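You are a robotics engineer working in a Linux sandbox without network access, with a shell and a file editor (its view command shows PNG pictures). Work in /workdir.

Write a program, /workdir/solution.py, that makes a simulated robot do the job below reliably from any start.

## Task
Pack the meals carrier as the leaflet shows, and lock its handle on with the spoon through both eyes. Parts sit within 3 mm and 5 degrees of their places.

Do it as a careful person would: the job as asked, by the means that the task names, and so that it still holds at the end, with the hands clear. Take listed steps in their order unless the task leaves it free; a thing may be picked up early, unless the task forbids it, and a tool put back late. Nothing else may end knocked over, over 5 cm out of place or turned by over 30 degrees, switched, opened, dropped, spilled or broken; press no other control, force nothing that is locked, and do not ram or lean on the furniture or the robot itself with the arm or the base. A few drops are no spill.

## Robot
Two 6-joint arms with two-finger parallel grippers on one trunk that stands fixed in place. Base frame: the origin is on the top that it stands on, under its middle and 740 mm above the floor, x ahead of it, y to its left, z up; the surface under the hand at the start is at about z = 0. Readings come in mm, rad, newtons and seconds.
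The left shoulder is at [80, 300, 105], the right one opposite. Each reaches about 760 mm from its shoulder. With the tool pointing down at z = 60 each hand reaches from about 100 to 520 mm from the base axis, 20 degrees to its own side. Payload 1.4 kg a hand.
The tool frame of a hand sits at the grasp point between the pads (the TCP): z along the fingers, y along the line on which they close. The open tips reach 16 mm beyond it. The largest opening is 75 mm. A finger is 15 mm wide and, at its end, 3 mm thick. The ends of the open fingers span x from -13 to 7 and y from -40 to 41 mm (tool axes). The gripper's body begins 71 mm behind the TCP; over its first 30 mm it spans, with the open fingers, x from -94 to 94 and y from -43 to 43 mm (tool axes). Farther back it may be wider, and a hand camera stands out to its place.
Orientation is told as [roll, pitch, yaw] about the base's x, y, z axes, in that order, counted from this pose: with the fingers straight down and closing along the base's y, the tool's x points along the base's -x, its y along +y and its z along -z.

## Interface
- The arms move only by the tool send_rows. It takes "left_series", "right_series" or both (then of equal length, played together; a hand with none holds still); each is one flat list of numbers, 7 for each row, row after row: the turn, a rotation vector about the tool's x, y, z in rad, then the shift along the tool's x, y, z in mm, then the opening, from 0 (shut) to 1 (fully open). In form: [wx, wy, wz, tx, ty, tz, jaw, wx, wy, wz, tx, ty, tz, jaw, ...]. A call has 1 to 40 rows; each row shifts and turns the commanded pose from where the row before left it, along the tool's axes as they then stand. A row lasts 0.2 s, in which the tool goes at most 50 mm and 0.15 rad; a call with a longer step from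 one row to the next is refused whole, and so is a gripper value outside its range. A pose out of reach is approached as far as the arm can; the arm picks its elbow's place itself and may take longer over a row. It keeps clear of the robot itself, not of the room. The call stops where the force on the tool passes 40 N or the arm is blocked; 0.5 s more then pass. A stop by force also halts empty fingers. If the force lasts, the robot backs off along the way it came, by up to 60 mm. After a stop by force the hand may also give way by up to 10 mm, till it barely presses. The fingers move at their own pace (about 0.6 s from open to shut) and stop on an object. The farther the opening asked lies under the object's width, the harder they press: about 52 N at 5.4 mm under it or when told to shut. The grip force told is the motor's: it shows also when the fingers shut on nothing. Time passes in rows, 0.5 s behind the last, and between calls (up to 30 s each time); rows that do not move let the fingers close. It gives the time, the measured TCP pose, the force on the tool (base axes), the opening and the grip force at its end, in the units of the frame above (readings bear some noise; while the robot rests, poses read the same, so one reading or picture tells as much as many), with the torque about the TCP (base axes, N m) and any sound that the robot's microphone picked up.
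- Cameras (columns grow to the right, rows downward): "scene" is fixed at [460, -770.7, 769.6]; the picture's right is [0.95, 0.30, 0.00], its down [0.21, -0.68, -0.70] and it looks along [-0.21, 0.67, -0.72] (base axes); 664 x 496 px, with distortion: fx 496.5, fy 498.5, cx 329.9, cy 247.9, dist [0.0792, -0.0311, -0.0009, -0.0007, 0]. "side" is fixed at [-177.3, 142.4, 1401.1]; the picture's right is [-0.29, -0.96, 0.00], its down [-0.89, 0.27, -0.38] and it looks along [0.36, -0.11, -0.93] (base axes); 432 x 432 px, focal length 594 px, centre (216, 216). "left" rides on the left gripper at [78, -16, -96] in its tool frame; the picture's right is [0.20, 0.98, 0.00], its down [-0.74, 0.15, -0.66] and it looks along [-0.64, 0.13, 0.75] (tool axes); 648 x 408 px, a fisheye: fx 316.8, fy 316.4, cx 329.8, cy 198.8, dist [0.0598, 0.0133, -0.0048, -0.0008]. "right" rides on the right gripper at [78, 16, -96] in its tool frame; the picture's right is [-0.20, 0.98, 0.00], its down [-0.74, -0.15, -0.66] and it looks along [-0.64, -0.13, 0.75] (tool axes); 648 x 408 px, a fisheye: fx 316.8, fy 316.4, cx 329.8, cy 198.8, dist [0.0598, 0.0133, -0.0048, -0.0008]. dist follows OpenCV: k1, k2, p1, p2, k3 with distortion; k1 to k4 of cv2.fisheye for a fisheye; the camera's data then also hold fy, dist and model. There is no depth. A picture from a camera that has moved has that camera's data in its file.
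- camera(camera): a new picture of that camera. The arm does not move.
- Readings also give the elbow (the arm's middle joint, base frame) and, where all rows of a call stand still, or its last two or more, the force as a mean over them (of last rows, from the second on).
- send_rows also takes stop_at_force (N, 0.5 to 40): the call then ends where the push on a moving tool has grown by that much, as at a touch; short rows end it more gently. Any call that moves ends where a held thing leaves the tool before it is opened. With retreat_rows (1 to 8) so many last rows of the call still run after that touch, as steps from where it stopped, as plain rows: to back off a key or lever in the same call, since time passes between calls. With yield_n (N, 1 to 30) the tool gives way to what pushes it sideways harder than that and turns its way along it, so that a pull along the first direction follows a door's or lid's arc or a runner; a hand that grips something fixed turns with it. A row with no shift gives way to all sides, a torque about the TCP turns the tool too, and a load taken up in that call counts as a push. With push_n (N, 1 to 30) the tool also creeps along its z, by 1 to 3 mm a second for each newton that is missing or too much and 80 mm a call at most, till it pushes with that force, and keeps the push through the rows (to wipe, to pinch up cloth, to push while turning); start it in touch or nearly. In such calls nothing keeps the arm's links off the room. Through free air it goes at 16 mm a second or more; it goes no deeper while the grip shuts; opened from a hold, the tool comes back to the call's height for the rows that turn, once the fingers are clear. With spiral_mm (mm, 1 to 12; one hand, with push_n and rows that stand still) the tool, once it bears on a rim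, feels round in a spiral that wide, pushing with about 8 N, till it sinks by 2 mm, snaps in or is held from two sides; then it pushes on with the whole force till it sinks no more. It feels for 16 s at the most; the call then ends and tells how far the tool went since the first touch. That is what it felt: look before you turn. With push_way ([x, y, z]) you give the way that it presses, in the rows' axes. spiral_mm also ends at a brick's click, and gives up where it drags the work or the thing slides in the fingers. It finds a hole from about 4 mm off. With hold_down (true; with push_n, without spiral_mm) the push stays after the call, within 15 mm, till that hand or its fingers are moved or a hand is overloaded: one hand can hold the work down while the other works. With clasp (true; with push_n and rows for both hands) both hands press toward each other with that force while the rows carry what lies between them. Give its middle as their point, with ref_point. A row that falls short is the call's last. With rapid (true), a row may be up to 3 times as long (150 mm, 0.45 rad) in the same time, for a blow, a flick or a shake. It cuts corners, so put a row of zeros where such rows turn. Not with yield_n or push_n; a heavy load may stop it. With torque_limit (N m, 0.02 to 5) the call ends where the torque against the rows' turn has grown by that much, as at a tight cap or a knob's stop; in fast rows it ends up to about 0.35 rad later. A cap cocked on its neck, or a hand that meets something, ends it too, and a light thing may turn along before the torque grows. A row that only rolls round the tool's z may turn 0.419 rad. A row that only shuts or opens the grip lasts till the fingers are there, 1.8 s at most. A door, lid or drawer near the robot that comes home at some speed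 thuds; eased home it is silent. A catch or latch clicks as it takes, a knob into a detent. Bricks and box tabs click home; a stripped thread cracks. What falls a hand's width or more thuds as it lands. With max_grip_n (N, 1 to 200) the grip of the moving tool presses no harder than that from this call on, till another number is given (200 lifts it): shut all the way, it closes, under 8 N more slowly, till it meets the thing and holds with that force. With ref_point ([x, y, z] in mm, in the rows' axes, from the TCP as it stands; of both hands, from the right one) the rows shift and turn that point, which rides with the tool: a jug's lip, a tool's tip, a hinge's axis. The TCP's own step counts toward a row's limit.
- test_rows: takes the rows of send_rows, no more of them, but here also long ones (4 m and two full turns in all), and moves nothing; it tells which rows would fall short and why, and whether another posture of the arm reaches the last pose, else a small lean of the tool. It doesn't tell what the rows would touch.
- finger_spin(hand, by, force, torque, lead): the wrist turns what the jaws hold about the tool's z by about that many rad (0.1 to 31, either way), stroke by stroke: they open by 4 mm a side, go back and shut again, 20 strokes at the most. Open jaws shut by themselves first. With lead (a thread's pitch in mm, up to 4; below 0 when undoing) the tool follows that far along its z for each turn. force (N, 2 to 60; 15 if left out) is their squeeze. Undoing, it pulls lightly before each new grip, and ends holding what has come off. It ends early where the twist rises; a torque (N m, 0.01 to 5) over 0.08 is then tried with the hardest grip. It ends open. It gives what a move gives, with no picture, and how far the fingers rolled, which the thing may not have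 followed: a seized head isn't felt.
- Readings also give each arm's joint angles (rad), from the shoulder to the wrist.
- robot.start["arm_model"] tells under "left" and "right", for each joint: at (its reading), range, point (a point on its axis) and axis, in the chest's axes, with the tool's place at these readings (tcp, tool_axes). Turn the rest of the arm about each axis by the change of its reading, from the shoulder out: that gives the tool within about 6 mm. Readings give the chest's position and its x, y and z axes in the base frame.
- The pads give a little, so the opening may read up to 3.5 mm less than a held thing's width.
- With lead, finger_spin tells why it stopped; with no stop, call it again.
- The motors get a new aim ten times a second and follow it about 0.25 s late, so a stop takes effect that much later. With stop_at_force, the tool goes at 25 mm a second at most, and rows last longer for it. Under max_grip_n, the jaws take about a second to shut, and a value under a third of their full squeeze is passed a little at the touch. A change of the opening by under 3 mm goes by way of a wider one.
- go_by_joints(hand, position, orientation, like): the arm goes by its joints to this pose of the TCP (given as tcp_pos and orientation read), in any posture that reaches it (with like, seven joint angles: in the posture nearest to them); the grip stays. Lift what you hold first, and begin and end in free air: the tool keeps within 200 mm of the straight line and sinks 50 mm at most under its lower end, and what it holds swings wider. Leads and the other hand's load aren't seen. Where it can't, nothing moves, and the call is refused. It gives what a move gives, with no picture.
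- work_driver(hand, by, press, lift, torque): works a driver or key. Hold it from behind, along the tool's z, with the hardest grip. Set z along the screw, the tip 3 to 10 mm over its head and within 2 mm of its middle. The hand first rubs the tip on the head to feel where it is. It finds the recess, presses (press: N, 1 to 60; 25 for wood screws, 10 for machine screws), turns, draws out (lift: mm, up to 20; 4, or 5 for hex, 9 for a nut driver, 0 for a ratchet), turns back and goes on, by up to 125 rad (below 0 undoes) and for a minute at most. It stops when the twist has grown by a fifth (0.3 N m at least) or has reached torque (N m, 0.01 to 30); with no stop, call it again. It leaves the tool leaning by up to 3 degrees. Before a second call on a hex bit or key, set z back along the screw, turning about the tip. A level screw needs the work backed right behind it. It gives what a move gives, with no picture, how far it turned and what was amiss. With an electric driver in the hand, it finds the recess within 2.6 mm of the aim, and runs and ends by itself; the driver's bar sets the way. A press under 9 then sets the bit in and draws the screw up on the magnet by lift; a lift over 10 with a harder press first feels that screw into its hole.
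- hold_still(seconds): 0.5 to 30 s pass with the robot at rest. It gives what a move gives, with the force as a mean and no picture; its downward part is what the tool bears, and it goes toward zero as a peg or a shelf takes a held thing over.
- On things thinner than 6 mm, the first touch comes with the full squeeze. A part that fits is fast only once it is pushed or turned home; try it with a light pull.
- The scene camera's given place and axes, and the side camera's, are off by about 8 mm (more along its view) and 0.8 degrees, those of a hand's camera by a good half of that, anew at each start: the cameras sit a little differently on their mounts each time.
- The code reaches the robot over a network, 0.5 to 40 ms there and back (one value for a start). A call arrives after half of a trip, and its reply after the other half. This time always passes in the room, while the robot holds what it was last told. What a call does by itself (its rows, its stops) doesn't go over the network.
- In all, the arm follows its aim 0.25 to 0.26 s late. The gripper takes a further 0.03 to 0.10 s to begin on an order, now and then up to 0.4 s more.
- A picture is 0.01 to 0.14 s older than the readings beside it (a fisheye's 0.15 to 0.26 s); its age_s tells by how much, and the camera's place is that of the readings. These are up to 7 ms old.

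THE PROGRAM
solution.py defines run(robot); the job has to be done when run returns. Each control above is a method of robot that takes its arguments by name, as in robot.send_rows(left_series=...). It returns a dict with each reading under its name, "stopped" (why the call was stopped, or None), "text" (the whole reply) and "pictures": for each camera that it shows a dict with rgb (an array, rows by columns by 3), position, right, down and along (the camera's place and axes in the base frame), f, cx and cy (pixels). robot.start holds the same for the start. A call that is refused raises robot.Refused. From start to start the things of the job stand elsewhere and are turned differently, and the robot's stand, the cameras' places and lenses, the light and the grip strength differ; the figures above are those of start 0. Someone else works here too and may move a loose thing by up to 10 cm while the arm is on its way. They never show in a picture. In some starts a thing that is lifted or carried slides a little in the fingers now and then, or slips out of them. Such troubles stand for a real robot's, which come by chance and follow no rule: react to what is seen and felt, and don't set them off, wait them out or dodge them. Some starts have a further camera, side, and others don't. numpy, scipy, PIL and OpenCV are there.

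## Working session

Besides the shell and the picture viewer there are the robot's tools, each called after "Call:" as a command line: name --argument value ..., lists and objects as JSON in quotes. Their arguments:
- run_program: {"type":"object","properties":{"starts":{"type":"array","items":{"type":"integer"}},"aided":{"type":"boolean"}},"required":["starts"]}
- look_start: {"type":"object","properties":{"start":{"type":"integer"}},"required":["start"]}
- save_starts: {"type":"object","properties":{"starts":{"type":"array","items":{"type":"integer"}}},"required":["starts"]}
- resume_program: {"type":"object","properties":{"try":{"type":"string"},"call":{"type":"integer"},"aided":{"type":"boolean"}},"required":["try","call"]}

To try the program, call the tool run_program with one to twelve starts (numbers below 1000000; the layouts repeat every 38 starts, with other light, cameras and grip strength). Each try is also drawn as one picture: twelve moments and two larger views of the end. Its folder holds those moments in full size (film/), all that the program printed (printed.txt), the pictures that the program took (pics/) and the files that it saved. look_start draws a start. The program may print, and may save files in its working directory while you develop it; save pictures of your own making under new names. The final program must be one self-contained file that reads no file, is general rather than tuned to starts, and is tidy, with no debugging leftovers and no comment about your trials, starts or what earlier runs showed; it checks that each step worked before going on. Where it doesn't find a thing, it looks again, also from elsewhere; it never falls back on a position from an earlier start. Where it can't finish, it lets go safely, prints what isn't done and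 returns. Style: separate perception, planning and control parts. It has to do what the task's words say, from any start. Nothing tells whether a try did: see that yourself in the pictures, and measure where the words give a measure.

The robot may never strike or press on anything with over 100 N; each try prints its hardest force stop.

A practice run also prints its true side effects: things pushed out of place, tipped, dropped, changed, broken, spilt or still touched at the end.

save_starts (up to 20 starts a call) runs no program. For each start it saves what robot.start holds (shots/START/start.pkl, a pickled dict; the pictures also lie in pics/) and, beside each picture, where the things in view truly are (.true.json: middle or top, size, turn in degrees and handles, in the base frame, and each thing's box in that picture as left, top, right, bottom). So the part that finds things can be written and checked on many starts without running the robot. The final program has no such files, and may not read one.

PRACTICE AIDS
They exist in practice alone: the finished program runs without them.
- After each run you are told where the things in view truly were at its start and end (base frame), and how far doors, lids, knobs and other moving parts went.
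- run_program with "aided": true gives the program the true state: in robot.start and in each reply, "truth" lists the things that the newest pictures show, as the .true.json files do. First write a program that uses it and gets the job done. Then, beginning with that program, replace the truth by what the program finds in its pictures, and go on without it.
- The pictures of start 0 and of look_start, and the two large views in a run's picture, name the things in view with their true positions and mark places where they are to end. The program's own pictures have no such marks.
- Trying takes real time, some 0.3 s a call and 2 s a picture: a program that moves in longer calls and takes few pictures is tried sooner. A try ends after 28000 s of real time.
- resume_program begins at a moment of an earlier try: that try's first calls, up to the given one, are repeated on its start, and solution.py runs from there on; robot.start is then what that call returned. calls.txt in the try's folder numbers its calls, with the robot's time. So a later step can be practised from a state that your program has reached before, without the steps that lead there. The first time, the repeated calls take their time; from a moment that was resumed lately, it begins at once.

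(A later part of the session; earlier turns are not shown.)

```bash
cd /workdir && cat src/52_grasps.py src/54_layout.py
```

```text
# =============================================================================
# Planning: how each part is gripped, and its way into the frame
# =============================================================================

# grip: the tool's pose in the part's axes; width: of what the pads hold; opening: while they come down on it.
Grasp = namedtuple("Grasp", "grip width opening cost")
Pick = namedtuple("Pick", "hand grasp way cost")
Transfer = namedtuple("Transfer", "pick delivery cost")
# Coming from start, a point of the moving thing has to be within the tolerance at pose before it goes on to beyond.
Gate = namedtuple("Gate", "start pose beyond point tolerance")
PAD_MIDDLE = np.array([-3.0, 0.0, 6.0])
CARRY_HEIGHT = 78.0
PRESS = 1.5  # how far a part is sent beyond what it is to stand on
SEAT_HEIGHT = {"rice tin": 5.0, "dal tin": 47.0, "curry tin": 89.0, "empty tin": 131.0, "cup": 136.0,
               "lid": 173.0, "handle": 197.0, "spoon": (EYE_BOTTOM + EYE_TOP - SPOON_BOTTOM - SPOON_TOP) / 2}
STANDS_ON = {"dal tin": "rice tin", "curry tin": "dal tin", "empty tin": "curry tin", "cup": "empty tin", "lid": "empty tin"}
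LANDMARKS = {**{name: [below] for name, below in STANDS_ON.items()}, "rice tin": [], "handle": ["lid"], "spoon": ["lid", "handle"]}
SPOON_PLAY = (EYE_TOP - EYE_BOTTOM - SPOON_TOP + SPOON_BOTTOM) / 2
SPOON_SEAT = 19.0  # how far the spoon's middle stays from the carrier's axis


def grip_pose(x, y, tip_height, heading, lean, bank):
    """A tool pose that leans forward along its heading and banks to its side."""
    upright = rot_y(-lean) @ FINGERS_DOWN
    height = tip_height + 16 * np.cos(lean) + 7 * abs(np.sin(lean)) + (upright @ PAD_MIDDLE)[2]
    return pose(rot_z(heading) @ rot_x(bank) @ upright, (x, y, height)) @ shift(*-PAD_MIDDLE)


def grasp_family(spots, width, opening, leans=range(4, 53, 8), banks=(0,), lean_cost=4.0, bank_cost=1.0, cost=0.0):
    angles = np.radians(list(itertools.product(leans, banks)))
    family = [Grasp(grip_pose(*spot, lean, bank), width, opening, cost + lean_cost * (lean - 0.33) ** 2 + bank_cost * bank**2)
              for spot in spots for lean, bank in angles]
    return sorted(family, key=lambda grasp: grasp.cost)


# Tins are pinched at the rim, the frame at an upright, the lid at its knob, the spoon at its bowl.
GRASPS = {
    **dict.fromkeys(TINS, grasp_family([(0, y, 28, 0) for y in (50.8, -50.8)], 3, 30)),
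    "frame": (grasp_family([(58.6, 0, 186, np.pi / 2), (58.6, 0, 186, -np.pi / 2)], 3, 34, range(-50, 81, 10), lean_cost=0.5)
              + grasp_family([(58.6, 0, 186, 0), (58.6, 0, 186, np.pi)], 20, 50, range(0, 61, 10), lean_cost=0.5, cost=1)),
    "cup": grasp_family([(0, 0, 11, 0)], 47.6, 70),
    "lid": grasp_family([(0, 0, 10, 0)], 36, 60),
    "handle": grasp_family([(0, 0, 39, np.pi / 2)], 16, 44, banks=range(-36, 37, 12)),
    "spoon": (grasp_family([(SPOON_BOWL, 0, 14, np.pi)], 29, 52, range(-12, 53, 8), banks=(-7, 0, 7), bank_cost=50)
              + grasp_family([(SPOON_BOWL, 0, 21.5, np.pi)], 29, 52, cost=1.2)),
}


def turns(name):
    """The turns about its axis that leave a part as it is."""
    return [pose(rot_z(a)) for a in np.arange(0, 2 * np.pi - 0.01, SHAPES[name].symmetry or np.radians(10))]


def table_ways(name, place):
    """Ways straight down to a place on the table."""
    heights = ((0, CARRY_HEIGHT), (0.7, 48)) if name == "frame" else ((0, CARRY_HEIGHT),)
    options = [(0, turn) for turn in turns(name)]
    if name == "spoon":
        options += [(50 * askew**2, pose(rot_z(askew), (SPOON_BOWL, 0, 0)) @ shift(-SPOON_BOWL))
                    for askew in (-0.12, 0.12, -0.24, 0.24, -0.36, 0.36)]
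    return [(cost + extra, [shift(z=height) @ place @ turn, place @ turn])
            for cost, turn in options for extra, height in heights]


def seat_of(belief, name):
    """A part's seat in the frame's axes: midway between the axis and the middle of the tin that bears it."""
    below = STANDS_ON.get(name)
    middle = belief.local[below][:2, 3] / 2 if belief.parent.get(below) == "frame" else (0, 0)
    return shift(SPOON_SEAT, 0, SEAT_HEIGHT[name]) if name == "spoon" else shift(*middle, SEAT_HEIGHT[name])


def way_in(name, frame, end, grip):
    """The way to a pose in the frame: the spoon along the eyes, tins between the uprights, the rest from above."""
    if name == "spoon":
        stops = [end @ shift(STRAP_OUTSIDE + 20 - SPOON_TIP - abs(end[0, 3]))]
    elif name in TINS:
        above = shift(z=max(34, CARRY_HEIGHT - end[2, 3])) @ end
        stops = [shift(y=100 * np.sign((end @ grip)[1, 3])) @ above, above]
    else:
        stops = [shift(z=max(16, STRAP_TOP + 16 - end[2, 3])) @ end]
    return [frame @ T for T in stops + [end]]


def delivery_ways(belief, name, grip, place):
    """Ways to a place on the table, or to the part's seat if there is no place."""
    if place is not None:
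        return table_ways(name, place)
    frame, seat = belief.pose("frame"), seat_of(belief, name)
    ends = [turn @ seat for turn in turns("frame")] if name == "spoon" else [seat @ turn for turn in turns(name)]
    return [(0, way_in(name, frame, end, grip)) for end in ends]


def gate_before(end, way, before, tolerance, past=0.0, point=(0, 0, 0), run_up=14):
    """A gate on a straight way, so far before its end. The way goes on so far past the end, or with None stops at the gate."""
    start, at, beyond = (None if far is None else pose(p=way * far) @ end for far in (-before - run_up, -before, past))
    return Gate(start, at, beyond, np.array(point, float), np.array(tolerance))


def regate(gate, blocks):
    """Where a level way was blocked in spite of the pictures, it is tried higher and lower in turn."""
    way = unit((gate.pose - gate.start)[:3, 3])
    lift = shift(z=(0, 1.5, -1.5, 3, -3)[blocks % 5] * (1 - abs(way[2])))
    return gate._replace(start=lift @ gate.start, pose=lift @ gate.pose, beyond=lift @ gate.beyond)


def gate_error(gate, T):
    """How far a pose is from meeting a gate, as a share of what may be."""
    way, miss = unit((gate.pose - gate.start)[:3, 3]), apply(T, gate.point) - apply(gate.pose, gate.point)
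    DEV.gate(miss, gap_between(T, gate.pose)[1])  # DEV
    return max(np.linalg.norm((miss - miss @ way * way) / gate.tolerance), abs(miss @ way) / 3,
               gap_between(T, gate.pose)[1] / (0.02 + 0.01 * gate.tolerance.min()))


def passages(name, stops, base):
    """The gates on a part's way to the table or into the frame, in groups that one viewpoint can watch."""
    end = stops[-1]
    if base is None:
        return [[gate_before(end, -UP, 8, 3.0, PRESS)]]
    if name == "spoon":
        way, tip, eye = -end[:3, 0], (SPOON_TIP, 0, SPOON_TOP), (2.4, 2.4, 1.2)
        near, far = (x + 3.5 - SPOON_TIP - SPOON_SEAT for x in (STRAP_OUTSIDE, -STRAP_INSIDE))
        return [[gate_before(end, way, near, eye, 17 - near, tip, 21)],
                [gate_before(end, way, far, eye, 17 - far, tip, 21), gate_before(end, way, 7, 4.0, 0, tip, far - 24)]]
    if name in TINS:
        between = gate_before(stops[1], unit((stops[1] - stops[0])[:3, 3]), 36, (2.5, 2.5, 5))
        return [[between, gate_before(end, -UP, 8, 2.0, PRESS)]]
    over_straps = STRAP_TOP + 3 - end[2, 3]
    passing = {"cup": [], "lid": [gate_before(end, -UP, over_straps, 2.2, -21)],
               "handle": [gate_before(end, -UP, over_straps, (1.0, 2.0, 1.0), -11)]}[name]
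    return [passing + [gate_before(end, -UP, 7 if name == "lid" else 4, 2.2, PRESS, run_up=7 if name == "handle" else 14)]]


def seat_error(belief, name):
    """How far a part is from its seat in the frame, and the cup also from the middle of its tin, as a share of what may be."""
    T = belief.relation("frame", name)[0]
    middles = [(SPOON_SEAT * np.sign(T[0, 0]), 0) if name == "spoon" else (0, 0)]
    middles += [belief.local["empty tin"][:2, 3]] if name == "cup" else []
    aside = np.linalg.norm(apply(T, SPOON_TOP * UP * (name == "spoon"))[:2] - np.array(middles), axis=1).max()
    turn = wrap(yaw_of(T), np.pi) if SHAPES[name].symmetry else 0
    most_rise, most_tilt = {"spoon": (8, 0.5), "cup": (2.8, 0.085), "handle": (2.8, 0.085)}.get(name, (2.8, 0.055))
    return max(aside / 3, abs(T[2, 3] - SEAT_HEIGHT[name]) / most_rise, tilt_of(T) / most_tilt, abs(turn) / 0.085)


def plan_picks(belief, name):
    """The best way to a part for each hand and grasp that can take it, the least awkward first."""
    picks = []
    for hand, grasp in itertools.product(HANDS, GRASPS[name]):
        scene = belief.imagine(**{OTHER[hand]: HOME})
        scene.gap[hand] = opening_for(belief, name, grasp)
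        if belief.parent[name] == "frame":
            ways = [(0, way_in(name, belief.pose("frame"), belief.local[name] @ turn, grasp.grip)) for turn in turns(name)]
        else:
            ways = table_ways(name, belief.pose(name))
        way, cost = Space(scene, hand).best_way(ways, grasp.grip, [name])
        if way:
            picks.append(Pick(hand, grasp, way, cost + grasp.cost))
    return sorted(picks, key=lambda pick: pick.cost)


def leeway(name):
    """By how much the fingers open to let go of a part. Inside its tin the cup leaves little room."""
    return 9 if name == "cup" else 18


def opening_for(belief, name, grasp):
    return grasp.width + leeway(name) if belief.parent[name] == "frame" else grasp.opening


def after_pick(belief, name, pick):
    """The space of the hand that has lifted a part."""
    q = belief.joints_for(pick.hand, pick.way[0] @ pick.grasp.grip)
    scene = belief.imagine(**{pick.hand: q, OTHER[pick.hand]: HOME}).with_thing(name, inverse(pick.grasp.grip), pick.hand)
    scene.gap[pick.hand] = pick.grasp.width + leeway(name)
    return Space(scene, pick.hand)


def plan_transfer(belief, name, place=None, picks=None):
    """The pick and the delivery that best bring a part to a place on the table, or else to its seat."""
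    best = Transfer(None, None, np.inf)
    for pick in plan_picks(belief, name) if picks is None else picks:
        if pick.cost < best.cost:
            ways = delivery_ways(belief, name, pick.grasp.grip, place)
            way, cost = after_pick(belief, name, pick).best_way(ways, pick.grasp.grip, [], best.cost - pick.cost)
            if way:
                best = Transfer(pick, way, pick.cost + cost)
    return best


def plan_whole_transfer(belief, name, place):
    """As plan_transfer, but also making sure of a path between the pick and the delivery."""
    picks = plan_picks(belief, name)
    for _ in range(5):
        pick, delivery, _ = transfer = plan_transfer(belief, name, place, picks)
        if pick is None:
            break
        try:
            after_pick(belief, name, pick).path(belief.joints_for(pick.hand, delivery[0] @ pick.grasp.grip))
            return transfer
        except Setback:
            tool = pick.way[-1] @ pick.grasp.grip
            picks = [other for other in picks
                     if other.hand != pick.hand or gap_between(other.way[-1] @ other.grasp.grip, tool)[1] > 0.3]
    raise Setback(f"no hand can bring the {name} to its place")


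def plan_delivery(belief, name, place):
    """The best way, and its cost, for a part as it now sits in the fingers."""
    hand, grip = belief.parent[name], inverse(belief.local[name])
    scene = belief.imagine(**{OTHER[hand]: HOME})
    scene.gap[hand] += leeway(name)
    return Space(scene, hand).best_way(delivery_ways(belief, name, grip, place), grip, [])
# =============================================================================
# Planning: where the frame should stand, and what has to make room for it
# =============================================================================

MOVE_COST = 1.2  # of one more pick and set-down, against the awkwardness of a way
EASY = 4.5
ELBOW_ROOM = 16.0


def table_gaps(belief, name, places):
    """For each other thing, the gap that a part would leave to it at each of these places."""
    distances = {"robot": cdist(places[:, :2], [(0, 0)] + [arm_base(hand)[:2] for hand in HANDS]).min(1) - 70}
    for other in belief.things:
        if other != name and belief.parent[other] is None:
            to_other = inverse(belief.pose(other))
            distances[other] = np.min([SHAPES[other].distance(apply(to_other, places + z * UP)) for z in (3, 7, 25)], 0)
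    return {other: distance - SHAPES[name].radius for other, distance in distances.items()}


def is_free(belief, name, place):
    return min(table_gaps(belief, name, place[None, :3, 3]).values()) > ELBOW_ROOM / 2


def spread_out(places, costs, apart):
    """Indices of the cheapest places that lie apart from each other."""
    chosen = []
    for k in np.argsort(costs)[:np.isfinite(costs).sum()]:
        if not chosen or np.linalg.norm(places[chosen] - places[k], axis=1).min() > apart:
            chosen.append(k)
    return chosen


def free_spots(belief, name, site=None):
    """Poses at which a part may stand for a while, near ones first, all clear of a site for the frame."""
    if name == "spoon":
        return [belief.pose("rest") @ turn for turn in turns("rest")]
    here = belief.pose(name)
    places = np.array(list(itertools.product(range(150, 531, 15), np.arange(belief.room.right + 90, belief.room.left - 90, 15), [0])))
    gaps = np.min(list(table_gaps(belief, name, places).values()), 0)
    costs = np.linalg.norm(places - here[:3, 3], axis=1) + 4 * np.maximum(0, 45 - gaps)
    if site is not None:
        gaps = np.minimum(gaps, np.linalg.norm(places - site[:3, 3], axis=1) - SHAPES[name].radius - 95)
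    chosen = spread_out(places, np.where(gaps > ELBOW_ROOM, costs, np.inf), 55)
    yaws = yaw_of(here) + np.radians([0, 30, -30, 60, -60, 90] if SHAPES[name].symmetry else [0])
    return [pose(rot_z(yaw), places[k]) for k in chosen[:14] for yaw in yaws]


def plan_parking(belief, name):
    """An easy way down to a free spot for a part that is in the fingers, or None."""
    plans = [plan_delivery(belief, name, spot) for spot in free_spots(belief, name)]
    return min(enumerate(plans), key=lambda entry: entry[1][1] + 0.05 * entry[0])[1][0] if plans else None


def plan_stopover(belief, name, place=None):
    """Where to put a part down on its way, None if one transfer does better, and the cost of it all."""
    picks = plan_picks(belief, name)
    best, least = None, plan_transfer(belief, name, place, picks).cost
    if least > EASY and name != "spoon" and belief.parent[name] is None:
        for spot in free_spots(belief, name):
            cost = MOVE_COST + plan_transfer(belief, name, spot, picks).cost
            if cost < least - 1:
                cost += plan_transfer(belief.with_thing(name, spot), name, place).cost
                if cost < least:
                    best, least = spot, cost
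                if least < EASY:
                    break
    return best, least


def plan_clearing(belief, site, blockers):
    """The moves, each a name and a pose, that bring the frame to a site; their costs; and the scene after them."""
    moves, costs = [], []
    for name in blockers:
        picks = plan_picks(belief, name)
        options = [(plan_transfer(belief, name, spot, picks).cost + 0.03 * k, spot)
                   for k, spot in enumerate(free_spots(belief, name, site))]
        cost, spot = min(options, key=lambda option: option[0], default=(np.inf, site))
        moves, costs, belief = moves + [(name, spot)], costs + [cost], belief.with_thing(name, spot)
    stopover, cost = plan_stopover(belief, "frame", site)
    moves += [("frame", place) for place in (stopover, site) if place is not None]
    return moves, costs + [cost], belief.with_thing("frame", site)


def packing_costs(belief):
    """How awkward each part is to pack with the frame where it stands."""
    for name in PACKING_ORDER:
        yield min(20.0, plan_stopover(belief, name)[1])
        belief = belief.with_thing(name, seat_of(belief, name), "frame")


def frame_sites(belief):
    """Poses for the frame at which the handle and the spoon can be fitted, each with a rank and what is in the way."""
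    bare = belief.imagine()
    for name in PARTS[:-2]:
        bare.forget(name)
    picks = {name: plan_picks(bare, name) for name in ("spoon", "handle")}
    places = np.array(list(itertools.product(range(180, 481, 10), range(-200, 301, 10), [0])))
    gaps = table_gaps(belief, "frame", places)
    crowding = np.zeros(len(places))
    for name, gap in gaps.items():
        removal = 1.5 * MOVE_COST if name in PACKING_ORDER[:-1] else np.inf
        crowding += np.where(gap > ELBOW_ROOM, 1.5 * np.maximum(0, 1 - gap / 60) ** 2, removal)
    sites = []
    for k in spread_out(places, crowding, 38) if picks["spoon"] else []:
        reach, options = places[k] - arm_base(picks["spoon"][0].hand), []
        for turn in (-0.4, -0.15, 0.1, 0.35, 0.7):
            site = pose(rot_z(np.arctan2(reach[1], reach[0]) + turn), places[k])
            scene = bare.with_thing("frame", site)
            cost = plan_transfer(scene, "spoon", picks=picks["spoon"]).cost
            if cost < np.inf:
                options.append((cost + min(EASY, plan_transfer(scene, "handle", picks=picks["handle"]).cost), site))
        if options:
            cost, site = min(options, key=lambda option: option[0])
            sites.append((cost + crowding[k], site, [name for name, gap in gaps.items() if gap[k] <= ELBOW_ROOM]))
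    return sorted(sites, key=lambda site: site[0])


def plan_layout(belief):
    """The moves after which the frame stands, and is turned, so that the hands can do every step."""
    costs = list(packing_costs(belief))
    best, least = [], np.linalg.norm(costs) + sum(costs[-2:]) - MOVE_COST
    DEV.site(least, [], costs)  # DEV
    for count, (rank, site, blockers) in enumerate(frame_sites(belief)[:20]):
        if least < 4 + 1.2 * count or least < rank + 1.5:
            break
        moves, costs, scene = plan_clearing(belief, site, blockers)
        for cost in packing_costs(scene):
            costs.append(cost)
            if rank + np.linalg.norm(costs) > least:
                break
        else:
            best, least = moves, rank + np.linalg.norm(costs)
        DEV.site(rank + np.linalg.norm(costs), moves, costs)  # DEV
    return best
```

```bash
cd /workdir && cat src/60_control.py src/70_job.py
```

```text
# =============================================================================
# Control: one arm
# =============================================================================

PACE = 45.0  # mm a row in free travel
ROWS_PER_CALL = 40
# Checked steps: their length, whether each miss trims the command, and by how much one may fall short.
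# Where the hand or its load may touch, trimming would build up force.
Manner = namedtuple("Manner", "step steer shortfall")
BRISK, CREEP, PUSH, BACK = Manner(14, True, 8), Manner(7, True, 7), Manner(9.5, False, 4.2), Manner(14, False, 10)
FRICTION = 1e-3 * np.array([2.2, 3.8, 4.2, 3.6, 3.3, 3.2])  # rad by which a moving joint trails its aim
TRIM_LIMIT = 0.04
STIFFNESS = 1000.0 * np.array([80, 80, 80, 10, 10, 10])  # N mm / rad
WEIGHT = {"frame": 2.4, "rice tin": 2.2, "dal tin": 2.2, "curry tin": 2.2, "empty tin": 0.7,
          "cup": 0.5, "lid": 0.8, "handle": 0.7, "spoon": 0.3}  # N


class Blocked(Setback):
    """Something is in the way of a hand or of its load."""


def read_arms(reply):
    """Joint angles and jaw opening of both arms. The angles are taken from the tool's pose, which reads finer."""
    readings = {}
    for hand in HANDS:
        R = Rotation.from_euler("xyz", reply[hand + "_orientation"]).as_matrix() @ FINGERS_DOWN
        q = solve_joints(hand, pose(R, reply[hand + "_tcp_pos"]))
        told = np.delete(reply[hand + "_joint angles"], 2)
        readings[hand] = told if q is None or np.abs(q - told).max() > 0.05 else q, reply[hand + "_finger_gap"]
    return readings


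class Arm:
    """Sends an arm along postures and keeps the belief up with its readings."""

    def __init__(self, robot, belief, hand):
        self.robot, self.belief, self.hand = robot, belief, hand
        self.bearing = False  # whether the part in the fingers hangs on the arm
        self.opening = FULL_GAP
        self.trail = []  # the postures by which the hand has come into a tight place
        self._start_over()

    def _start_over(self):
        self.posture = self.aim = self.belief.joints[self.hand]  # as last wanted, and as commanded for that
        self.command = tool_pose(self.hand, self.aim)  # where the rows sent so far have led
        self.trim, self.trimmed = np.zeros(6), 0  # what the joints were found to fall short by, and over how many steps
        self.anchored = False

    @property
    def tool(self):
        return self.belief.pose(self.hand)

    @property
    def wanted(self):
        return self.belief.links(self.hand, self.posture)[-1]

    def _take(self, reply):
        self.belief.track(read_arms(reply))
        DEV.reply(self, reply)  # DEV
        trouble = reply["stopped"] or next((key for key in reply if "out of reach" in key), None)
        if trouble:
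            self._start_over()
            raise Setback(f"the {self.hand} arm stopped: {trouble}")

    def _send(self, aims):
        series = []
        for self.aim in aims:
            step = inverse(self.command) @ tool_pose(self.hand, self.aim)
            turn, move = Rotation.from_matrix(step[:3, :3]).as_rotvec().round(4), step[:3, 3].round(1)  # as the robot rounds
            self.command = self.command @ pose(rot(turn), move)
            series += [*turn.tolist(), *move.tolist(), self.opening / FULL_GAP]
        try:
            reply = self.robot.send_rows(**{self.hand + "_series": series})
        except self.robot.Refused as refusal:
            self._start_over()
            raise Setback(f"the {self.hand} arm refused a move: {refusal}") from refusal
        self._take(reply)

    def anchor(self):
        """Rows are relative: set the commanded pose outright if a stop has left it unknown. For free air only."""
        if not self.anchored:
            angles = Rotation.from_matrix(self.command[:3, :3] @ FINGERS_DOWN).as_euler("xyz")
            with contextlib.suppress(self.robot.Refused):
                self._take(self.robot.go_by_joints(hand=self.hand, position=self.command[:3, 3].tolist(),
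                                                   orientation=angles.tolist(), like=np.insert(self.aim, 2, 0).tolist()))
                self.anchored = True

    def _sag(self, q):
        """How far the soft joints give under the load."""
        load = self.belief.held_by(self.hand)
        if not (load and self.bearing):
            return np.zeros(6)
        centre, weight = apply(tool_pose(self.hand, q) @ self.belief.local[load], (0, 0, 20)), -WEIGHT[load] * UP
        return np.r_[weight, np.cross(centre, weight)] @ joint_twists(self.hand, q) / STIFFNESS

    def _aim_for(self, q):
        return np.clip(q - self._sag(q) + self.trim, JOINT_LOW + 0.004, JOINT_HIGH - 0.004)

    def follow(self, postures, rest=2):
        """Travel through closely spaced postures, easing in and out."""
        self.trim, self.trimmed = np.zeros(6), 0
        aims = np.array([self.aim] + [self._aim_for(q) for q in postures])
        tools = [tool_pose(self.hand, aim) for aim in aims]
        steps = np.array([gap_between(a, b) for a, b in zip(tools, tools[1:])])
        progress = np.r_[0, np.cumsum((steps / (PACE, PACE * 0.003)).max(1) + 1e-9)]
        for count in range(1, ROWS_PER_CALL - rest + 1):
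            speeds = np.minimum(1, np.minimum(np.arange(count) + 1, count - np.arange(count)) / 3)
            if speeds.sum() >= progress[-1]:
                marks = np.cumsum(speeds) / speeds.sum() * progress[-1]
                self.posture = postures[-1]
                self._send([*np.transpose([np.interp(marks, progress, joint) for joint in aims.T]), *[aims[-1]] * rest])
                return
        self.follow(postures[:len(postures) // 2], 0)
        self.follow(postures[len(postures) // 2:], rest)

    def _posture_for(self, tool):
        q = self.belief.joints_for(self.hand, tool)
        if joint_margin(q) < -0.01:
            raise Setback(f"the {self.hand} arm can't reach that far")
        return q

    def advance(self, tool, point=(0, 0, 0), manner=BRISK):
        """Go straight to a true tool pose in short steps, checking where a point that rides with the tool has got to."""
        way = unit(apply(tool, point) - apply(self.wanted, point))
        for T in straight(self.wanted, tool, manner.step + 0.5):
            self.posture = q = self._posture_for(T)
            self._send([self._aim_for(q + np.clip(2 * (q - self.belief.joints[self.hand]), -FRICTION, FRICTION))] * 2)
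            miss = apply(T, point) - apply(self.tool, point)
            DEV.step(self, miss, way, rotvec(T[:3, :3] @ self.tool[:3, :3].T), manner.step, manner.steer, self.trimmed)  # DEV
            if miss @ way > manner.shortfall + (0 if self.trimmed else 10):
                raise Blocked(f"something is in the way of the {self.hand} hand")
            if manner.steer:
                self.trimmed += 1
                change = max(0.4, 0.9 / self.trimmed) * (q - self.belief.joints[self.hand])
                self.trim = np.clip(self.trim + change, -TRIM_LIMIT, TRIM_LIMIT)

    def mark(self):
        self.trail.append(self.posture)

    def withdraw(self, marks=None):
        """Go back out along the trail, all the way or by so many marks."""
        for _ in self.trail[:marks]:
            self.advance(self.belief.links(self.hand, self.trail.pop())[-1])

    def bear(self, bearing):
        """Take up the weight of the part in the fingers, or leave it to what the part stands on."""
        before, self.bearing, self.trimmed = self._sag(self.posture), bearing, 0
        self._send([self.aim + share * (before - self._sag(self.posture)) for share in (0.5, 1)])

    def set_opening(self, gap):
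        self.opening = float(np.clip(gap, 0, FULL_GAP))
        self._send([self.aim] * 3)
        return self.belief.gap[self.hand]
# =============================================================================
# Control: looking, picking and delivering with both arms
# =============================================================================


class Crew:
    """The two arms with their cameras. Every step is checked, and raises a Setback if it has not worked."""

    def __init__(self, robot):
        self.robot = robot
        self.belief = Belief(read_arms(robot.start))
        self.arms = {hand: Arm(robot, self.belief, hand) for hand in HANDS}
        self.lens = Picture(robot.start["pictures"]["left"])  # to foresee what a picture will show
        self.hold = None  # how the last part lay in the fingers when they closed

    def travel(self, hand, q):
        arm = self.arms[hand]
        if np.abs(q - arm.posture).max() > 0.01:
            arm.follow(Space(self.belief, hand).path(q))
        if q is HOME:
            arm.anchor()

    def go_home(self, hand):
        self.travel(hand, HOME)
        if self.arms[hand].opening < FULL_GAP:
            self.arms[hand].set_opening(FULL_GAP)

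    # ---- looking ----

    def snap(self, hand):
        reply = self.robot.camera(camera=hand)
        return View(hand, Picture(reply["pictures"][hand]), self.belief.readings)

    def check(self, hands, names, others=()):
        """Look with these hands. The named things have to show where they are believed to be, the others not to be gone."""
        belief, views = self.belief, [self.snap(hand) for hand in hands]
        for name in names:
            admit_disturbance(belief, name, 0.12)
        for name in sorted(dict.fromkeys([*names, *others]), key=lambda name: belief.parent[name] in HANDS):
            parent = belief.parent[name]
            seen = observe(belief, views, name, loose=name in names or parent != "frame")
            if seen is False and parent is None:
                belief.forget(name)
            if seen is False and parent != "frame" or name in names and not seen:
                raise Setback(f"the {name} does not show where it should be")

    def neighbours(self, T):
        belief = self.belief
        return [name for name in belief.things if belief.parent[name] is None and gap_between(belief.pose(name), T)[0] < 280]

    def scan(self, corners, rounds):
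        """Look over a region for what is missing, from ever new places, so many a round; gives the views."""
        belief, places, covered, views = self.belief, grid(corners, 22, 25), 0, []
        hands = [hand for hand in HANDS if not belief.held_by(hand)]
        for hand in hands:
            self.arms[hand].follow(Space(belief, hand).way_up(), rest=0)
        for hand in hands:
            self.go_home(hand)
            views.append(self.snap(hand))
            observe_fingers(belief, views[-1])
            covered += coverage(belief, hand, self.lens, places)
        for count in rounds:
            for hand in hands * count:
                with contextlib.suppress(Setback):
                    self.travel(hand, lookout(Space(belief, hand), self.lens, places, covered))
                views.append(self.snap(hand))
                covered += coverage(belief, hand, self.lens, places)
            find_missing(belief, views, corners, (SURE, LIKELY))
            if not belief.missing:
                break
        return views

    def search(self):
        """Find what is missing: from where the hands are, then around its last place, then all over the table."""
        belief = self.belief
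        if belief.room == UNSEEN_ROOM:
            gauge(belief, self.scan(TABLE_CORNERS, (6, 3)))
        else:
            last = np.array([belief.local[name][:2, 3] for name in belief.missing])
            corners = np.array([last.min(0) - 220, last.max(0) + 220])
            find_missing(belief, [self.snap(hand) for hand in HANDS], corners, (SURE - 0.08,))
            for region, rounds in ((corners, (1, 2)), (TABLE_CORNERS, (5,))):
                if belief.missing:
                    self.scan(region, rounds)
        DEV.found(self)  # DEV
        if belief.missing:
            raise Setback("not found: " + ", ".join(belief.missing))
        if belief.room == UNSEEN_ROOM:
            belief.open_room()

    def watch(self, hand, scene, names, point, postures=()):
        """Bring a free hand's camera to where it shows things in a coming scene, clear of the other arm's postures."""
        space = Space(scene, hand)
        space.keep_off(postures)
        for q in watching_postures(space, self.lens, names, point):
            try:
                path = Space(self.belief, hand).path(q)
            except Setback:
                continue
            self.arms[hand].follow(path)
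            return

    # ---- handling ----

    def _bring(self, hand, base, T, point=(0, 0, 0), manner=BRISK):
        """Advance till the part in the fingers, or else the tool, has this pose in a thing's axes."""
        grip = self.belief.relation(self.belief.held_by(hand) or hand, hand)[0]
        self.arms[hand].advance(self.belief.pose(base) @ T @ grip, apply(inverse(grip), point), manner)

    def _pass(self, hand, base, gate, look, arrival_error=None):
        """Creep up to a gate and go through it if the pictures show that it is met. Back off and try anew till it works."""
        belief, aim, blocks = self.belief, gate, 0
        for attempt in range(9):
            lenience = 1 + 0.07 * attempt
            self._bring(hand, base, aim.start, gate.point, BACK if attempt else BRISK)
            self._bring(hand, base, aim.pose, gate.point, CREEP)
            look()
            if gate_error(aim, belief.relation(base, belief.held_by(hand) or hand)[0]) > lenience**2:
                continue
            try:
                if gate.beyond is not None:
                    self._bring(hand, base, aim.beyond, gate.point, PUSH)
                if arrival_error is None or arrival_error() < lenience:
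                    return
            except Blocked:
                DEV.note("  BLOCKED")  # DEV
                blocks += 1
                aim = regate(gate, blocks)
        raise Setback(f"the {hand} hand does not come into line")

    def pick(self, name, place):
        """Take a part so that it can be brought to a place, or to its seat."""
        belief = self.belief
        hand, grasp, way, _ = plan_whole_transfer(belief, name, place).pick
        arm, planned = self.arms[hand], belief.pose(name)
        stops = [inverse(planned) @ T @ grasp.grip for T in way]
        belief.tried.append((hand, belief.joints_for(hand, planned @ stops[-1])))
        self.go_home(OTHER[hand])
        arm.opening = belief.gap[hand] = opening_for(belief, name, grasp)
        self.travel(hand, belief.joints_for(hand, planned @ stops[0]))
        self.check([hand], [], [name] + self.neighbours(planned))
        if np.greater(gap_between(planned, belief.pose(name)), (10, 0.12)).any():
            raise Setback(f"the {name} has moved")
        for T in stops[:-1]:
            self._bring(hand, name, T)
            arm.mark()
        approach = gate_before(stops[-1], unit((stops[-1] - stops[-2])[:3, 3]), 0, 2.0, None)
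        if belief.parent[name] == "frame":
            self._pass(hand, name, approach, lambda: self.check([hand], [], ["frame", name]))
        else:
            self._bring(hand, name, blend(*stops, 0.46))
            self.check([hand], [], [name])
            self._pass(hand, name, approach, lambda: self.check([hand], [name]))
        arm.set_opening(grasp.width + 6)
        gap = arm.set_opening(0)
        DEV.note("%s grip %.1f" % (hand, gap))  # DEV
        if abs(gap - grasp.width) > 5:
            arm.set_opening(max(gap, grasp.width) + leeway(name))
            admit_disturbance(belief, name)
            raise Setback(f"the fingers did not close on the {name}")
        belief.attach(name, hand)
        self.hold = belief.local[name]
        belief.loosen(name, (2, 2, 2, 0.055, 0.055, 0.055), inverse(self.hold))
        arm.bear(True)
        arm.withdraw()
        self.check([hand], [], [name])

    def deliver(self, name, place):
        """Bring the part in the fingers to a place on the table, or to its seat, and let go of it there."""
        belief, hand = self.belief, self.belief.parent[name]
        arm, base, grip = self.arms[hand], "frame" if place is None else None, inverse(belief.local[name])
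        way, _ = plan_delivery(belief, name, place)
        DEV.note("cost %.1f" % _)  # DEV
        if way is None or not (base or is_free(belief, name, place)):
            raise Setback(f"there is no way for the {name} as it is held")
        names = [name, base] if base else [name]
        look = functools.partial(self.check, (hand, OTHER[hand]), names, LANDMARKS[name] if base else self.neighbours(place))
        stops = [inverse(belief.pose(base)) @ T for T in way]
        postures = [belief.joints_for(hand, T @ grip) for a, b in zip(way[:1] + way, way) for T in straight(a, b, 35)]

        def arrival_error():
            look()
            DEV.note("held " + ps(belief.relation(base, name)[0]))  # DEV
            return seat_error(belief, name) / 0.58 if base else gap_between(belief.pose(name), stops[-1])[0] / 5

        belief.tried.append((hand, postures[-1]))
        self.go_home(OTHER[hand])
        self.travel(hand, postures[0])
        groups = passages(name, stops, base)
        for gates in groups:
            T = belief.pose(base) @ (gates[0].pose if name == "spoon" else stops[-1])
            scene = belief.imagine(**{hand: belief.joints_for(hand, T @ grip)})
            self.watch(OTHER[hand], scene, names, apply(T, gates[-1].point), postures)
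            if not arm.trail:
                look()
                self._bring(hand, base, stops[0])
            for gate in gates:
                arm.mark()
                self._pass(hand, base, gate, look, arrival_error if gate is groups[-1][-1] else None)
        self.let_go(name, base)
        arm.advance(straight(arm.wanted, belief.links(hand, arm.trail[-1])[-1], 20)[0], manner=CREEP)
        arm.withdraw(1)
        look()
        arm.withdraw()

    def set_down(self, name):
        """Put the part in the fingers on a free spot, by feel. If it has no way there as it lies now, it goes as it was gripped."""
        belief, hand = self.belief, self.belief.parent[name]
        arm, way = self.arms[hand], plan_parking(belief, name)
        if way is None:
            belief.local[name] = self.hold
            way = plan_parking(belief, name)
        if way is None:
            raise Setback(f"there is no place to put the {name} down")
        self.go_home(OTHER[hand])
        self.travel(hand, belief.joints_for(hand, way[0] @ inverse(belief.local[name])))
        self.check([hand], [], self.neighbours(way[-1]))
        arm.mark()
        with contextlib.suppress(Blocked):
            self._bring(hand, None, shift(z=-PRESS) @ way[-1], manner=CREEP)
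        self.let_go(name, None)
        arm.withdraw()

    def let_go(self, name, base):
        belief, hand = self.belief, self.belief.parent[name]
        self.arms[hand].bear(False)
        belief.attach(name, base)
        belief.loosen(name, (2, 2, 3, 0.04, 0.04, 0.03))
        if base is None or name == "spoon":
            belief.stand(name, SEAT_HEIGHT[name] - SPOON_PLAY if base else 0)
        self.arms[hand].set_opening(belief.gap[hand] + leeway(name))

    def recover(self):
        """After a setback: find out what the fingers still hold, and get the hands out of tight places."""
        belief = self.belief
        for hand, arm in self.arms.items():
            name = belief.held_by(hand)
            if name and arm.set_opening(0) < 1 and not observe(belief, [self.snap(hand)], name):
                self._note_fall(name)
                arm.set_opening(18)
            arm.withdraw()

    def _note_fall(self, name):
        """A part that has left the fingers above its seat is expected there, any other has to be sought."""
        belief = self.belief
        belief.forget(name)
        if name in SEAT_HEIGHT and "frame" in belief.things:
            T = inverse(belief.pose("frame")) @ belief.local[name]
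            if np.linalg.norm(T[:2, 3]) < (45 if name == "spoon" else 20):
                belief.put(name, upright(T, SEAT_HEIGHT[name]), np.zeros(6), "frame")
                admit_disturbance(belief, name)

    def inspect(self, name):
        """Look at a part in the frame with each hand in turn."""
        belief = self.belief
        admit_disturbance(belief, name, 0.5)
        verdicts = []
        for hand in HANDS:
            self.go_home(OTHER[hand])
            self.watch(hand, belief, [name, "frame"], apply(belief.pose(name), 20 * UP))
            views = [self.snap(hand)]
            observe(belief, views, "frame")
            verdicts.append(observe(belief, views, name))
        if not any(verdicts):
            belief.forget(name)
            raise Setback(f"the {name} is not in the frame")


# =============================================================================
# The job
# =============================================================================

PATIENCE = 10  # setbacks without a part being packed


class Job:
    """Packs part after part, and starts from what it then sees after each setback."""

    def __init__(self, robot):
        self.crew = Crew(robot)
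        self.belief = self.crew.belief
        self.to_pack = list(PACKING_ORDER)
        self.moves = []  # each a part with its place on the table, or with None for its seat
        self.setbacks = self.deliveries = 0

    @property
    def load(self):
        return self.belief.held_by("left") or self.belief.held_by("right")

    def work(self):
        while self.to_pack and self.setbacks < PATIENCE:
            try:
                self._step()
            except Setback as setback:
                print("Setback:", setback)
                self.setbacks += 1
                self.moves = self.moves[:1] if self.load else []

    def _step(self):
        belief, crew, due = self.belief, self.crew, self.to_pack[0]
        DEV.checkpoint(self)  # DEV
        crew.recover()
        if belief.missing:
            self.moves = self.moves[:1] if self.load else []
            crew.search()
        if belief.parent[due] == "frame":
            crew.inspect(due)
            if self._accept(due):
                return
        if self.load and self.deliveries >= 3:
            crew.set_down(self.load)
            self.moves = []
        self._plan()
        name, place = self.moves[0]
        DEV.errand(name, place)  # DEV
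        if not self.load:
            self.deliveries = 0
            crew.pick(name, place)
        self.deliveries += 1
        crew.deliver(name, place)
        del self.moves[0], belief.tried[:]
        if place is None and not self._accept(name):
            raise Setback(f"the {name} does not sit right")

    def _plan(self):
        belief, due = self.belief, self.to_pack[0]
        if not self.moves and "frame" not in belief.parent.values():
            self.moves = plan_layout(belief)
        if not self.moves:
            self.moves = [(due, plan_stopover(belief, due)[0])]

    def _accept(self, name):
        """Count a part as packed if it sits well within the tolerance, or after setbacks just within it."""
        DEV.seated(self, name)  # DEV
        seated = seat_error(self.belief, name) < min(1.0, 0.82 + 0.05 * self.setbacks)
        if seated:
            self.to_pack.remove(name)
            self.setbacks = 0
        return seated

    def finish(self):
        """Put down what is still held, take the hands away and tell what is left undone."""
        crew = self.crew
        for _ in range(3):
            with contextlib.suppress(Setback):
                crew.recover()
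                if self.load:
                    crew.set_down(self.load)
                for hand in HANDS:
                    crew.go_home(hand)
                break
        print("Not packed: " + ", ".join(self.to_pack) if self.to_pack else "The carrier is packed and locked.")


def run(robot):
    job = Job(robot)
    try:
        job.work()
    finally:
        job.finish()
```

```bash
cd /workdir && cat dev/tr; cat build.py; ls dev; cat dev/devtools.py 2>/dev/null || ls src
```

```text
#!/bin/bash
# tr run start from to [level 0: events, 1: +fits, 2: +steps]
f=/workdir/runs/$(printf %03d $1)_start$2/trace.txt
case ${5:-0} in 0) p='step \|   #\|guess';; 1) p='step \|guess';; *) p='^$';; esac
awk -v a=${3:-0} -v b=${4:-99999} '$1>=a && $1<=b' $f | grep -v "$p" | sed 's/ trim .*//; s/  */ /g' | cut -c1-${W:-120}
import glob,sys,re
mode=sys.argv[1] if len(sys.argv)>1 else 'dev'
src=''.join(open(f).read().rstrip('\n')+'\n\n\n' for f in sorted(glob.glob('/workdir/src/*.py'))).rstrip('\n')+'\n'
if mode=='final':
    src=''.join(l for l in src.splitlines(True) if not l.rstrip().endswith('# DEV'))
else:
    src+='\n\n'+open('/workdir/dev/devtools.py').read()
    for f in sys.argv[2:]: src+='\n\n'+open(f).read()
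open('/workdir/solution.py','w').write(src)
print(mode,len(src.splitlines()),'lines')
a.png
aided.py
aided_maps.pkl
all.txt
b.png
c.png
cam0.py
cams20.pkl
cams5.pkl
d.png
devtools.py
dims.pkl
dims5.pkl
ed.py
exp.py
expl.py
findtest.py
kin.py
leaf.png
leafims.pkl
lib.py
lib0.py
mont.py
o1
o2
off1.py
off2.py
off2b.py
off3.py
off4.py
off_004_start5.pkl
off_006_start20.pkl
replay.py
scenes0.png
scenes12.png
scenes24.png
scenes36.png
seatstat.py
shapes0.py
sites.py
src_v1
src_v2
src_v3
src_v4
survey_opt.py
t.py
t2.py
tr
truth.py
import pickle,time
np.set_printoptions(precision=2,suppress=True,linewidth=170)
TRUE={'frame':'carrier frame','rice tin':'boiled rice tin','dal tin':'dal tin','curry tin':'chicken curry tin','empty tin':'empty tin','cup':'pickle cup','lid':'carrier lid','handle':'carrier handle','spoon':'locking spoon','rest':'spoon rest','leaflet':'leaflet'}
def true_pose(t): return pose(rot_z(np.radians(t['yaw'])),(*t['centre'][:2],0))
def true_belief(T):
    b=Belief({h:(HOME,75.) for h in HANDS})
    for n,k in TRUE.items():
        if k in T: b.put(n,true_pose(T[k]),on_table(1))
    if T: b.open_room()
    return b
import os,traceback,sys,builtins
def ps(T): return '[%.1f %.1f %.1f | %.1f %.1f y%.1f]'%(*T[:3,3],*np.degrees(T[:2,2]),np.degrees(yaw_of(T)))
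class DEV:
    truth={};n=0;t=0;log=[];quiet=False;save=False;calls=0;out=None;steps=[];fits=[];sites=[];gates=[];ck=0;moved={};keys=set()
    def note(*a):
        if DEV.out: builtins.print('%4.0f'%DEV.t,*a,file=DEV.out,flush=True)
        elif not DEV.quiet: builtins.print(*a)
    def site(tot,m,c): DEV.sites.append((tot,'tot %.1f %s %s'%(tot,' '.join('%s(%d,%d,%d)'%(n[:5],*T[:2,3],np.degrees(yaw_of(T))) for n,T in m),np.round(c,1))))
    def reply(arm,r):
        DEV.t=r['t'];DEV.log.append((r['t'],arm.hand,arm.aim.copy(),arm.belief.joints[arm.hand].copy(),r[arm.hand+'_force'],r[arm.hand+'_finger_gap'],arm.belief.held_by(arm.hand)))
        ex={k:v for k,v in r.items() if k not in DEV.keys and 'mean' not in k and 'allow a turn' not in k}
        if ex or r['stopped']: print('REPLY t=%.1f'%r['t'],r['stopped'],ex)
    gl=[];lk=''
    def looks(n,t,f): DEV.lk=' t%.2f'%np.mean(t or [0])+(' f%.2f/%d'%(np.median(f),len(f)) if f else '')
    def guess(n,s,g,m):
        DEV.note('  guess',n,'s%.2f (%d,%d) m%.2f%s'%(s,*g[:2,3],m,DEV.lk));DEV.lk=''
    def found(c):
        b=c.belief;DEV.note('FOUND',' '.join('%s(%d,%d,%d)'%(n[:5],*b.pose(n)[:2,3],np.degrees(yaw_of(b.pose(n))))+('~%.0f'%np.hypot(*(b.pose(n)[:2,3]-DEV.truth[TRUE[n]]['centre'][:2])) if TRUE[n] in DEV.truth else '') for n in b.things),'missing',b.missing)
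    def step(arm,miss,way,turn,step,steer,count):
        DEV.steps.append((DEV.t,arm.hand,arm.belief.held_by(arm.hand),miss,way,turn.copy(),step,steer,count,arm.trim.copy(),arm.posture))
        DEV.note('      step',arm.hand[0],int(step),'S' if steer else 'P',way.round(1),'miss',miss.round(1),'turn %.0f'%(1e3*np.linalg.norm(turn)),'trim',arm.trim[:3].round(1))
    def gate(miss,a): DEV.gates.append((miss,a));DEV.note('  gate',miss.round(1),'%.0f'%(a*1e3))
    def errand(n,p):
        if DEV.sites: DEV.note('layout',min(DEV.sites)[1]);DEV.sites=[]
        DEV.note('ERRAND',n,'seat' if p is None else ps(p))
    def fit(b,v,n,f,dist):
        if DEV.quiet: return
        k=getattr(v.picture,'k',-1)
        if not f.count: DEV.note('   #%d %s %s nofit'%(k,v.hand[0],n));return
        d=log_pose(inverse(f.expected)@f.pose);T=b.pose(v.hand+' camera')@f.pose
        rel=ps(inverse(b.pose('frame'))@T) if n!='frame' and 'frame' in b.parent and np.linalg.norm((T-b.pose('frame'))[:2,3])<(200 if n=='spoon' else 105) else 'W'+ps(T)
        DEV.note('   #%d %s %-9s n%d sup %.2f z%.1f d %.1f/%.1f'%(k,v.hand[0],n,f.count,f.support,f.surprise,np.linalg.norm(d[:3]),np.degrees(np.linalg.norm(d[3:]))),rel,'DIST%.1f'%dist if dist else '')
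        DEV.fits.append((k,v.hand,n,b.parent[n],f.count,f.support,f.surprise,d,dist))
        if DEV.save:
            if not hasattr(v.picture,'im'): v.picture.im=cv2.resize(v.picture.rgb,None,fx=2,fy=2,interpolation=cv2.INTER_CUBIC)
            for p,h in zip(v.picture.project(apply(f.pose,f.dbg[0])),f.dbg[-1]): cv2.circle(v.picture.im,tuple(np.rint(p*2+.5).astype(int).tolist()),1,(255,255,0) if h>.5 else (255,0,255),-1)
            cv2.imwrite('v%03d.jpg'%k,v.picture.im[...,::-1],[1,80])
    def seated(p,n):
        t,f=DEV.truth.get(TRUE[n]),DEV.truth.get(TRUE['frame'])
        DEV.note('SEATED',n,'%.2f'%seat_error(p.belief,n),ps(p.belief.local[n]),*(('true',apply(inverse(true_pose(f)),t['centre']).round(1),t.get('tilt'),f['centre'],f['yaw']) if t else ()))
    def checkpoint(j):
        DEV.note('== ck%d call %d'%(DEV.ck,DEV.calls))
        B=dict(j.belief.__dict__,room=tuple(j.belief.room))
        pickle.dump((B,{h:{k:v for k,v in a.__dict__.items() if k not in('robot','belief')} for h,a in j.crew.arms.items()},{k:v for k,v in j.__dict__.items() if k not in('crew','belief')},DEV.calls,DEV.n,DEV.ck,DEV.truth,DEV.keys,RNG.bit_generator.state),open('ck%d.pkl'%DEV.ck,'wb'));DEV.ck+=1
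class Spy:
    def __init__(s,r): s.r=r;s.start=r.start;s.Refused=r.Refused
    def __getattr__(s,k):
        def f(**a):
            DEV.calls+=1;o=getattr(s.r,k)(**a)
            for t in o.get('truth') or []: DEV.truth[t['name']]=t
            if k=='camera': DEV.pic=o['pictures'][a['camera']]
            return o
        return f
_snap=Crew.snap
def snap(s,h):
    v=_snap(s,h);v.picture.k=DEV.n
    pickle.dump(dict(hand=h,pic={k:x for k,x in DEV.pic.items() if k!='rgb'},png=cv2.imencode('.jpg',DEV.pic['rgb'],[1,97])[1],readings=v.readings,belief=dict(s.belief.__dict__,room=tuple(s.belief.room),covariance=s.belief.covariance.astype(np.float32)),truth=DEV.truth,t=DEV.t,call=DEV.calls),open('s%03d.pkl'%DEV.n,'wb'));DEV.n+=1
    return v
Crew.snap=snap
def restore(robot,path):
    B,A,J,DEV.calls,DEV.n,DEV.ck,DEV.truth,DEV.keys,RNG.bit_generator.state=pickle.load(open(path,'rb'))
    robot.start=pickle.load(open('/workdir/shots/0/start.pkl','rb'));j=Job(robot);j.belief.__dict__.update(B,room=Room(*B['room']));j.__dict__.update(J)
    for h in HANDS: j.crew.arms[h].__dict__.update(A[h])
    return j
_run=run
def print(*a,**k):
    builtins.print(*a,**k)
    if DEV.out: DEV.note('!!',*a)
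def run(robot):
    DEV.keys=set(robot.start)|{'stopped','text','truth','pictures'};DEV.out=open('trace.txt','w');DEV.save=True
    for t in robot.start.get('truth') or []: DEV.truth[t['name']]=t
    t0=time.time()
    try: _run(Spy(robot))
    except Exception: print('EXC',[(f.name,f.lineno) for f in traceback.extract_tb(sys.exc_info()[2])],repr(sys.exc_info()[1]));DEV.note(traceback.format_exc())
    pickle.dump((DEV.log,DEV.steps,DEV.fits,DEV.gates),open('log.pkl','wb'));print('END t=%.0f real %.0f cpu %.0f pics %d calls %d'%(DEV.t,time.time()-t0,time.process_time(),DEV.n,DEV.calls))
```

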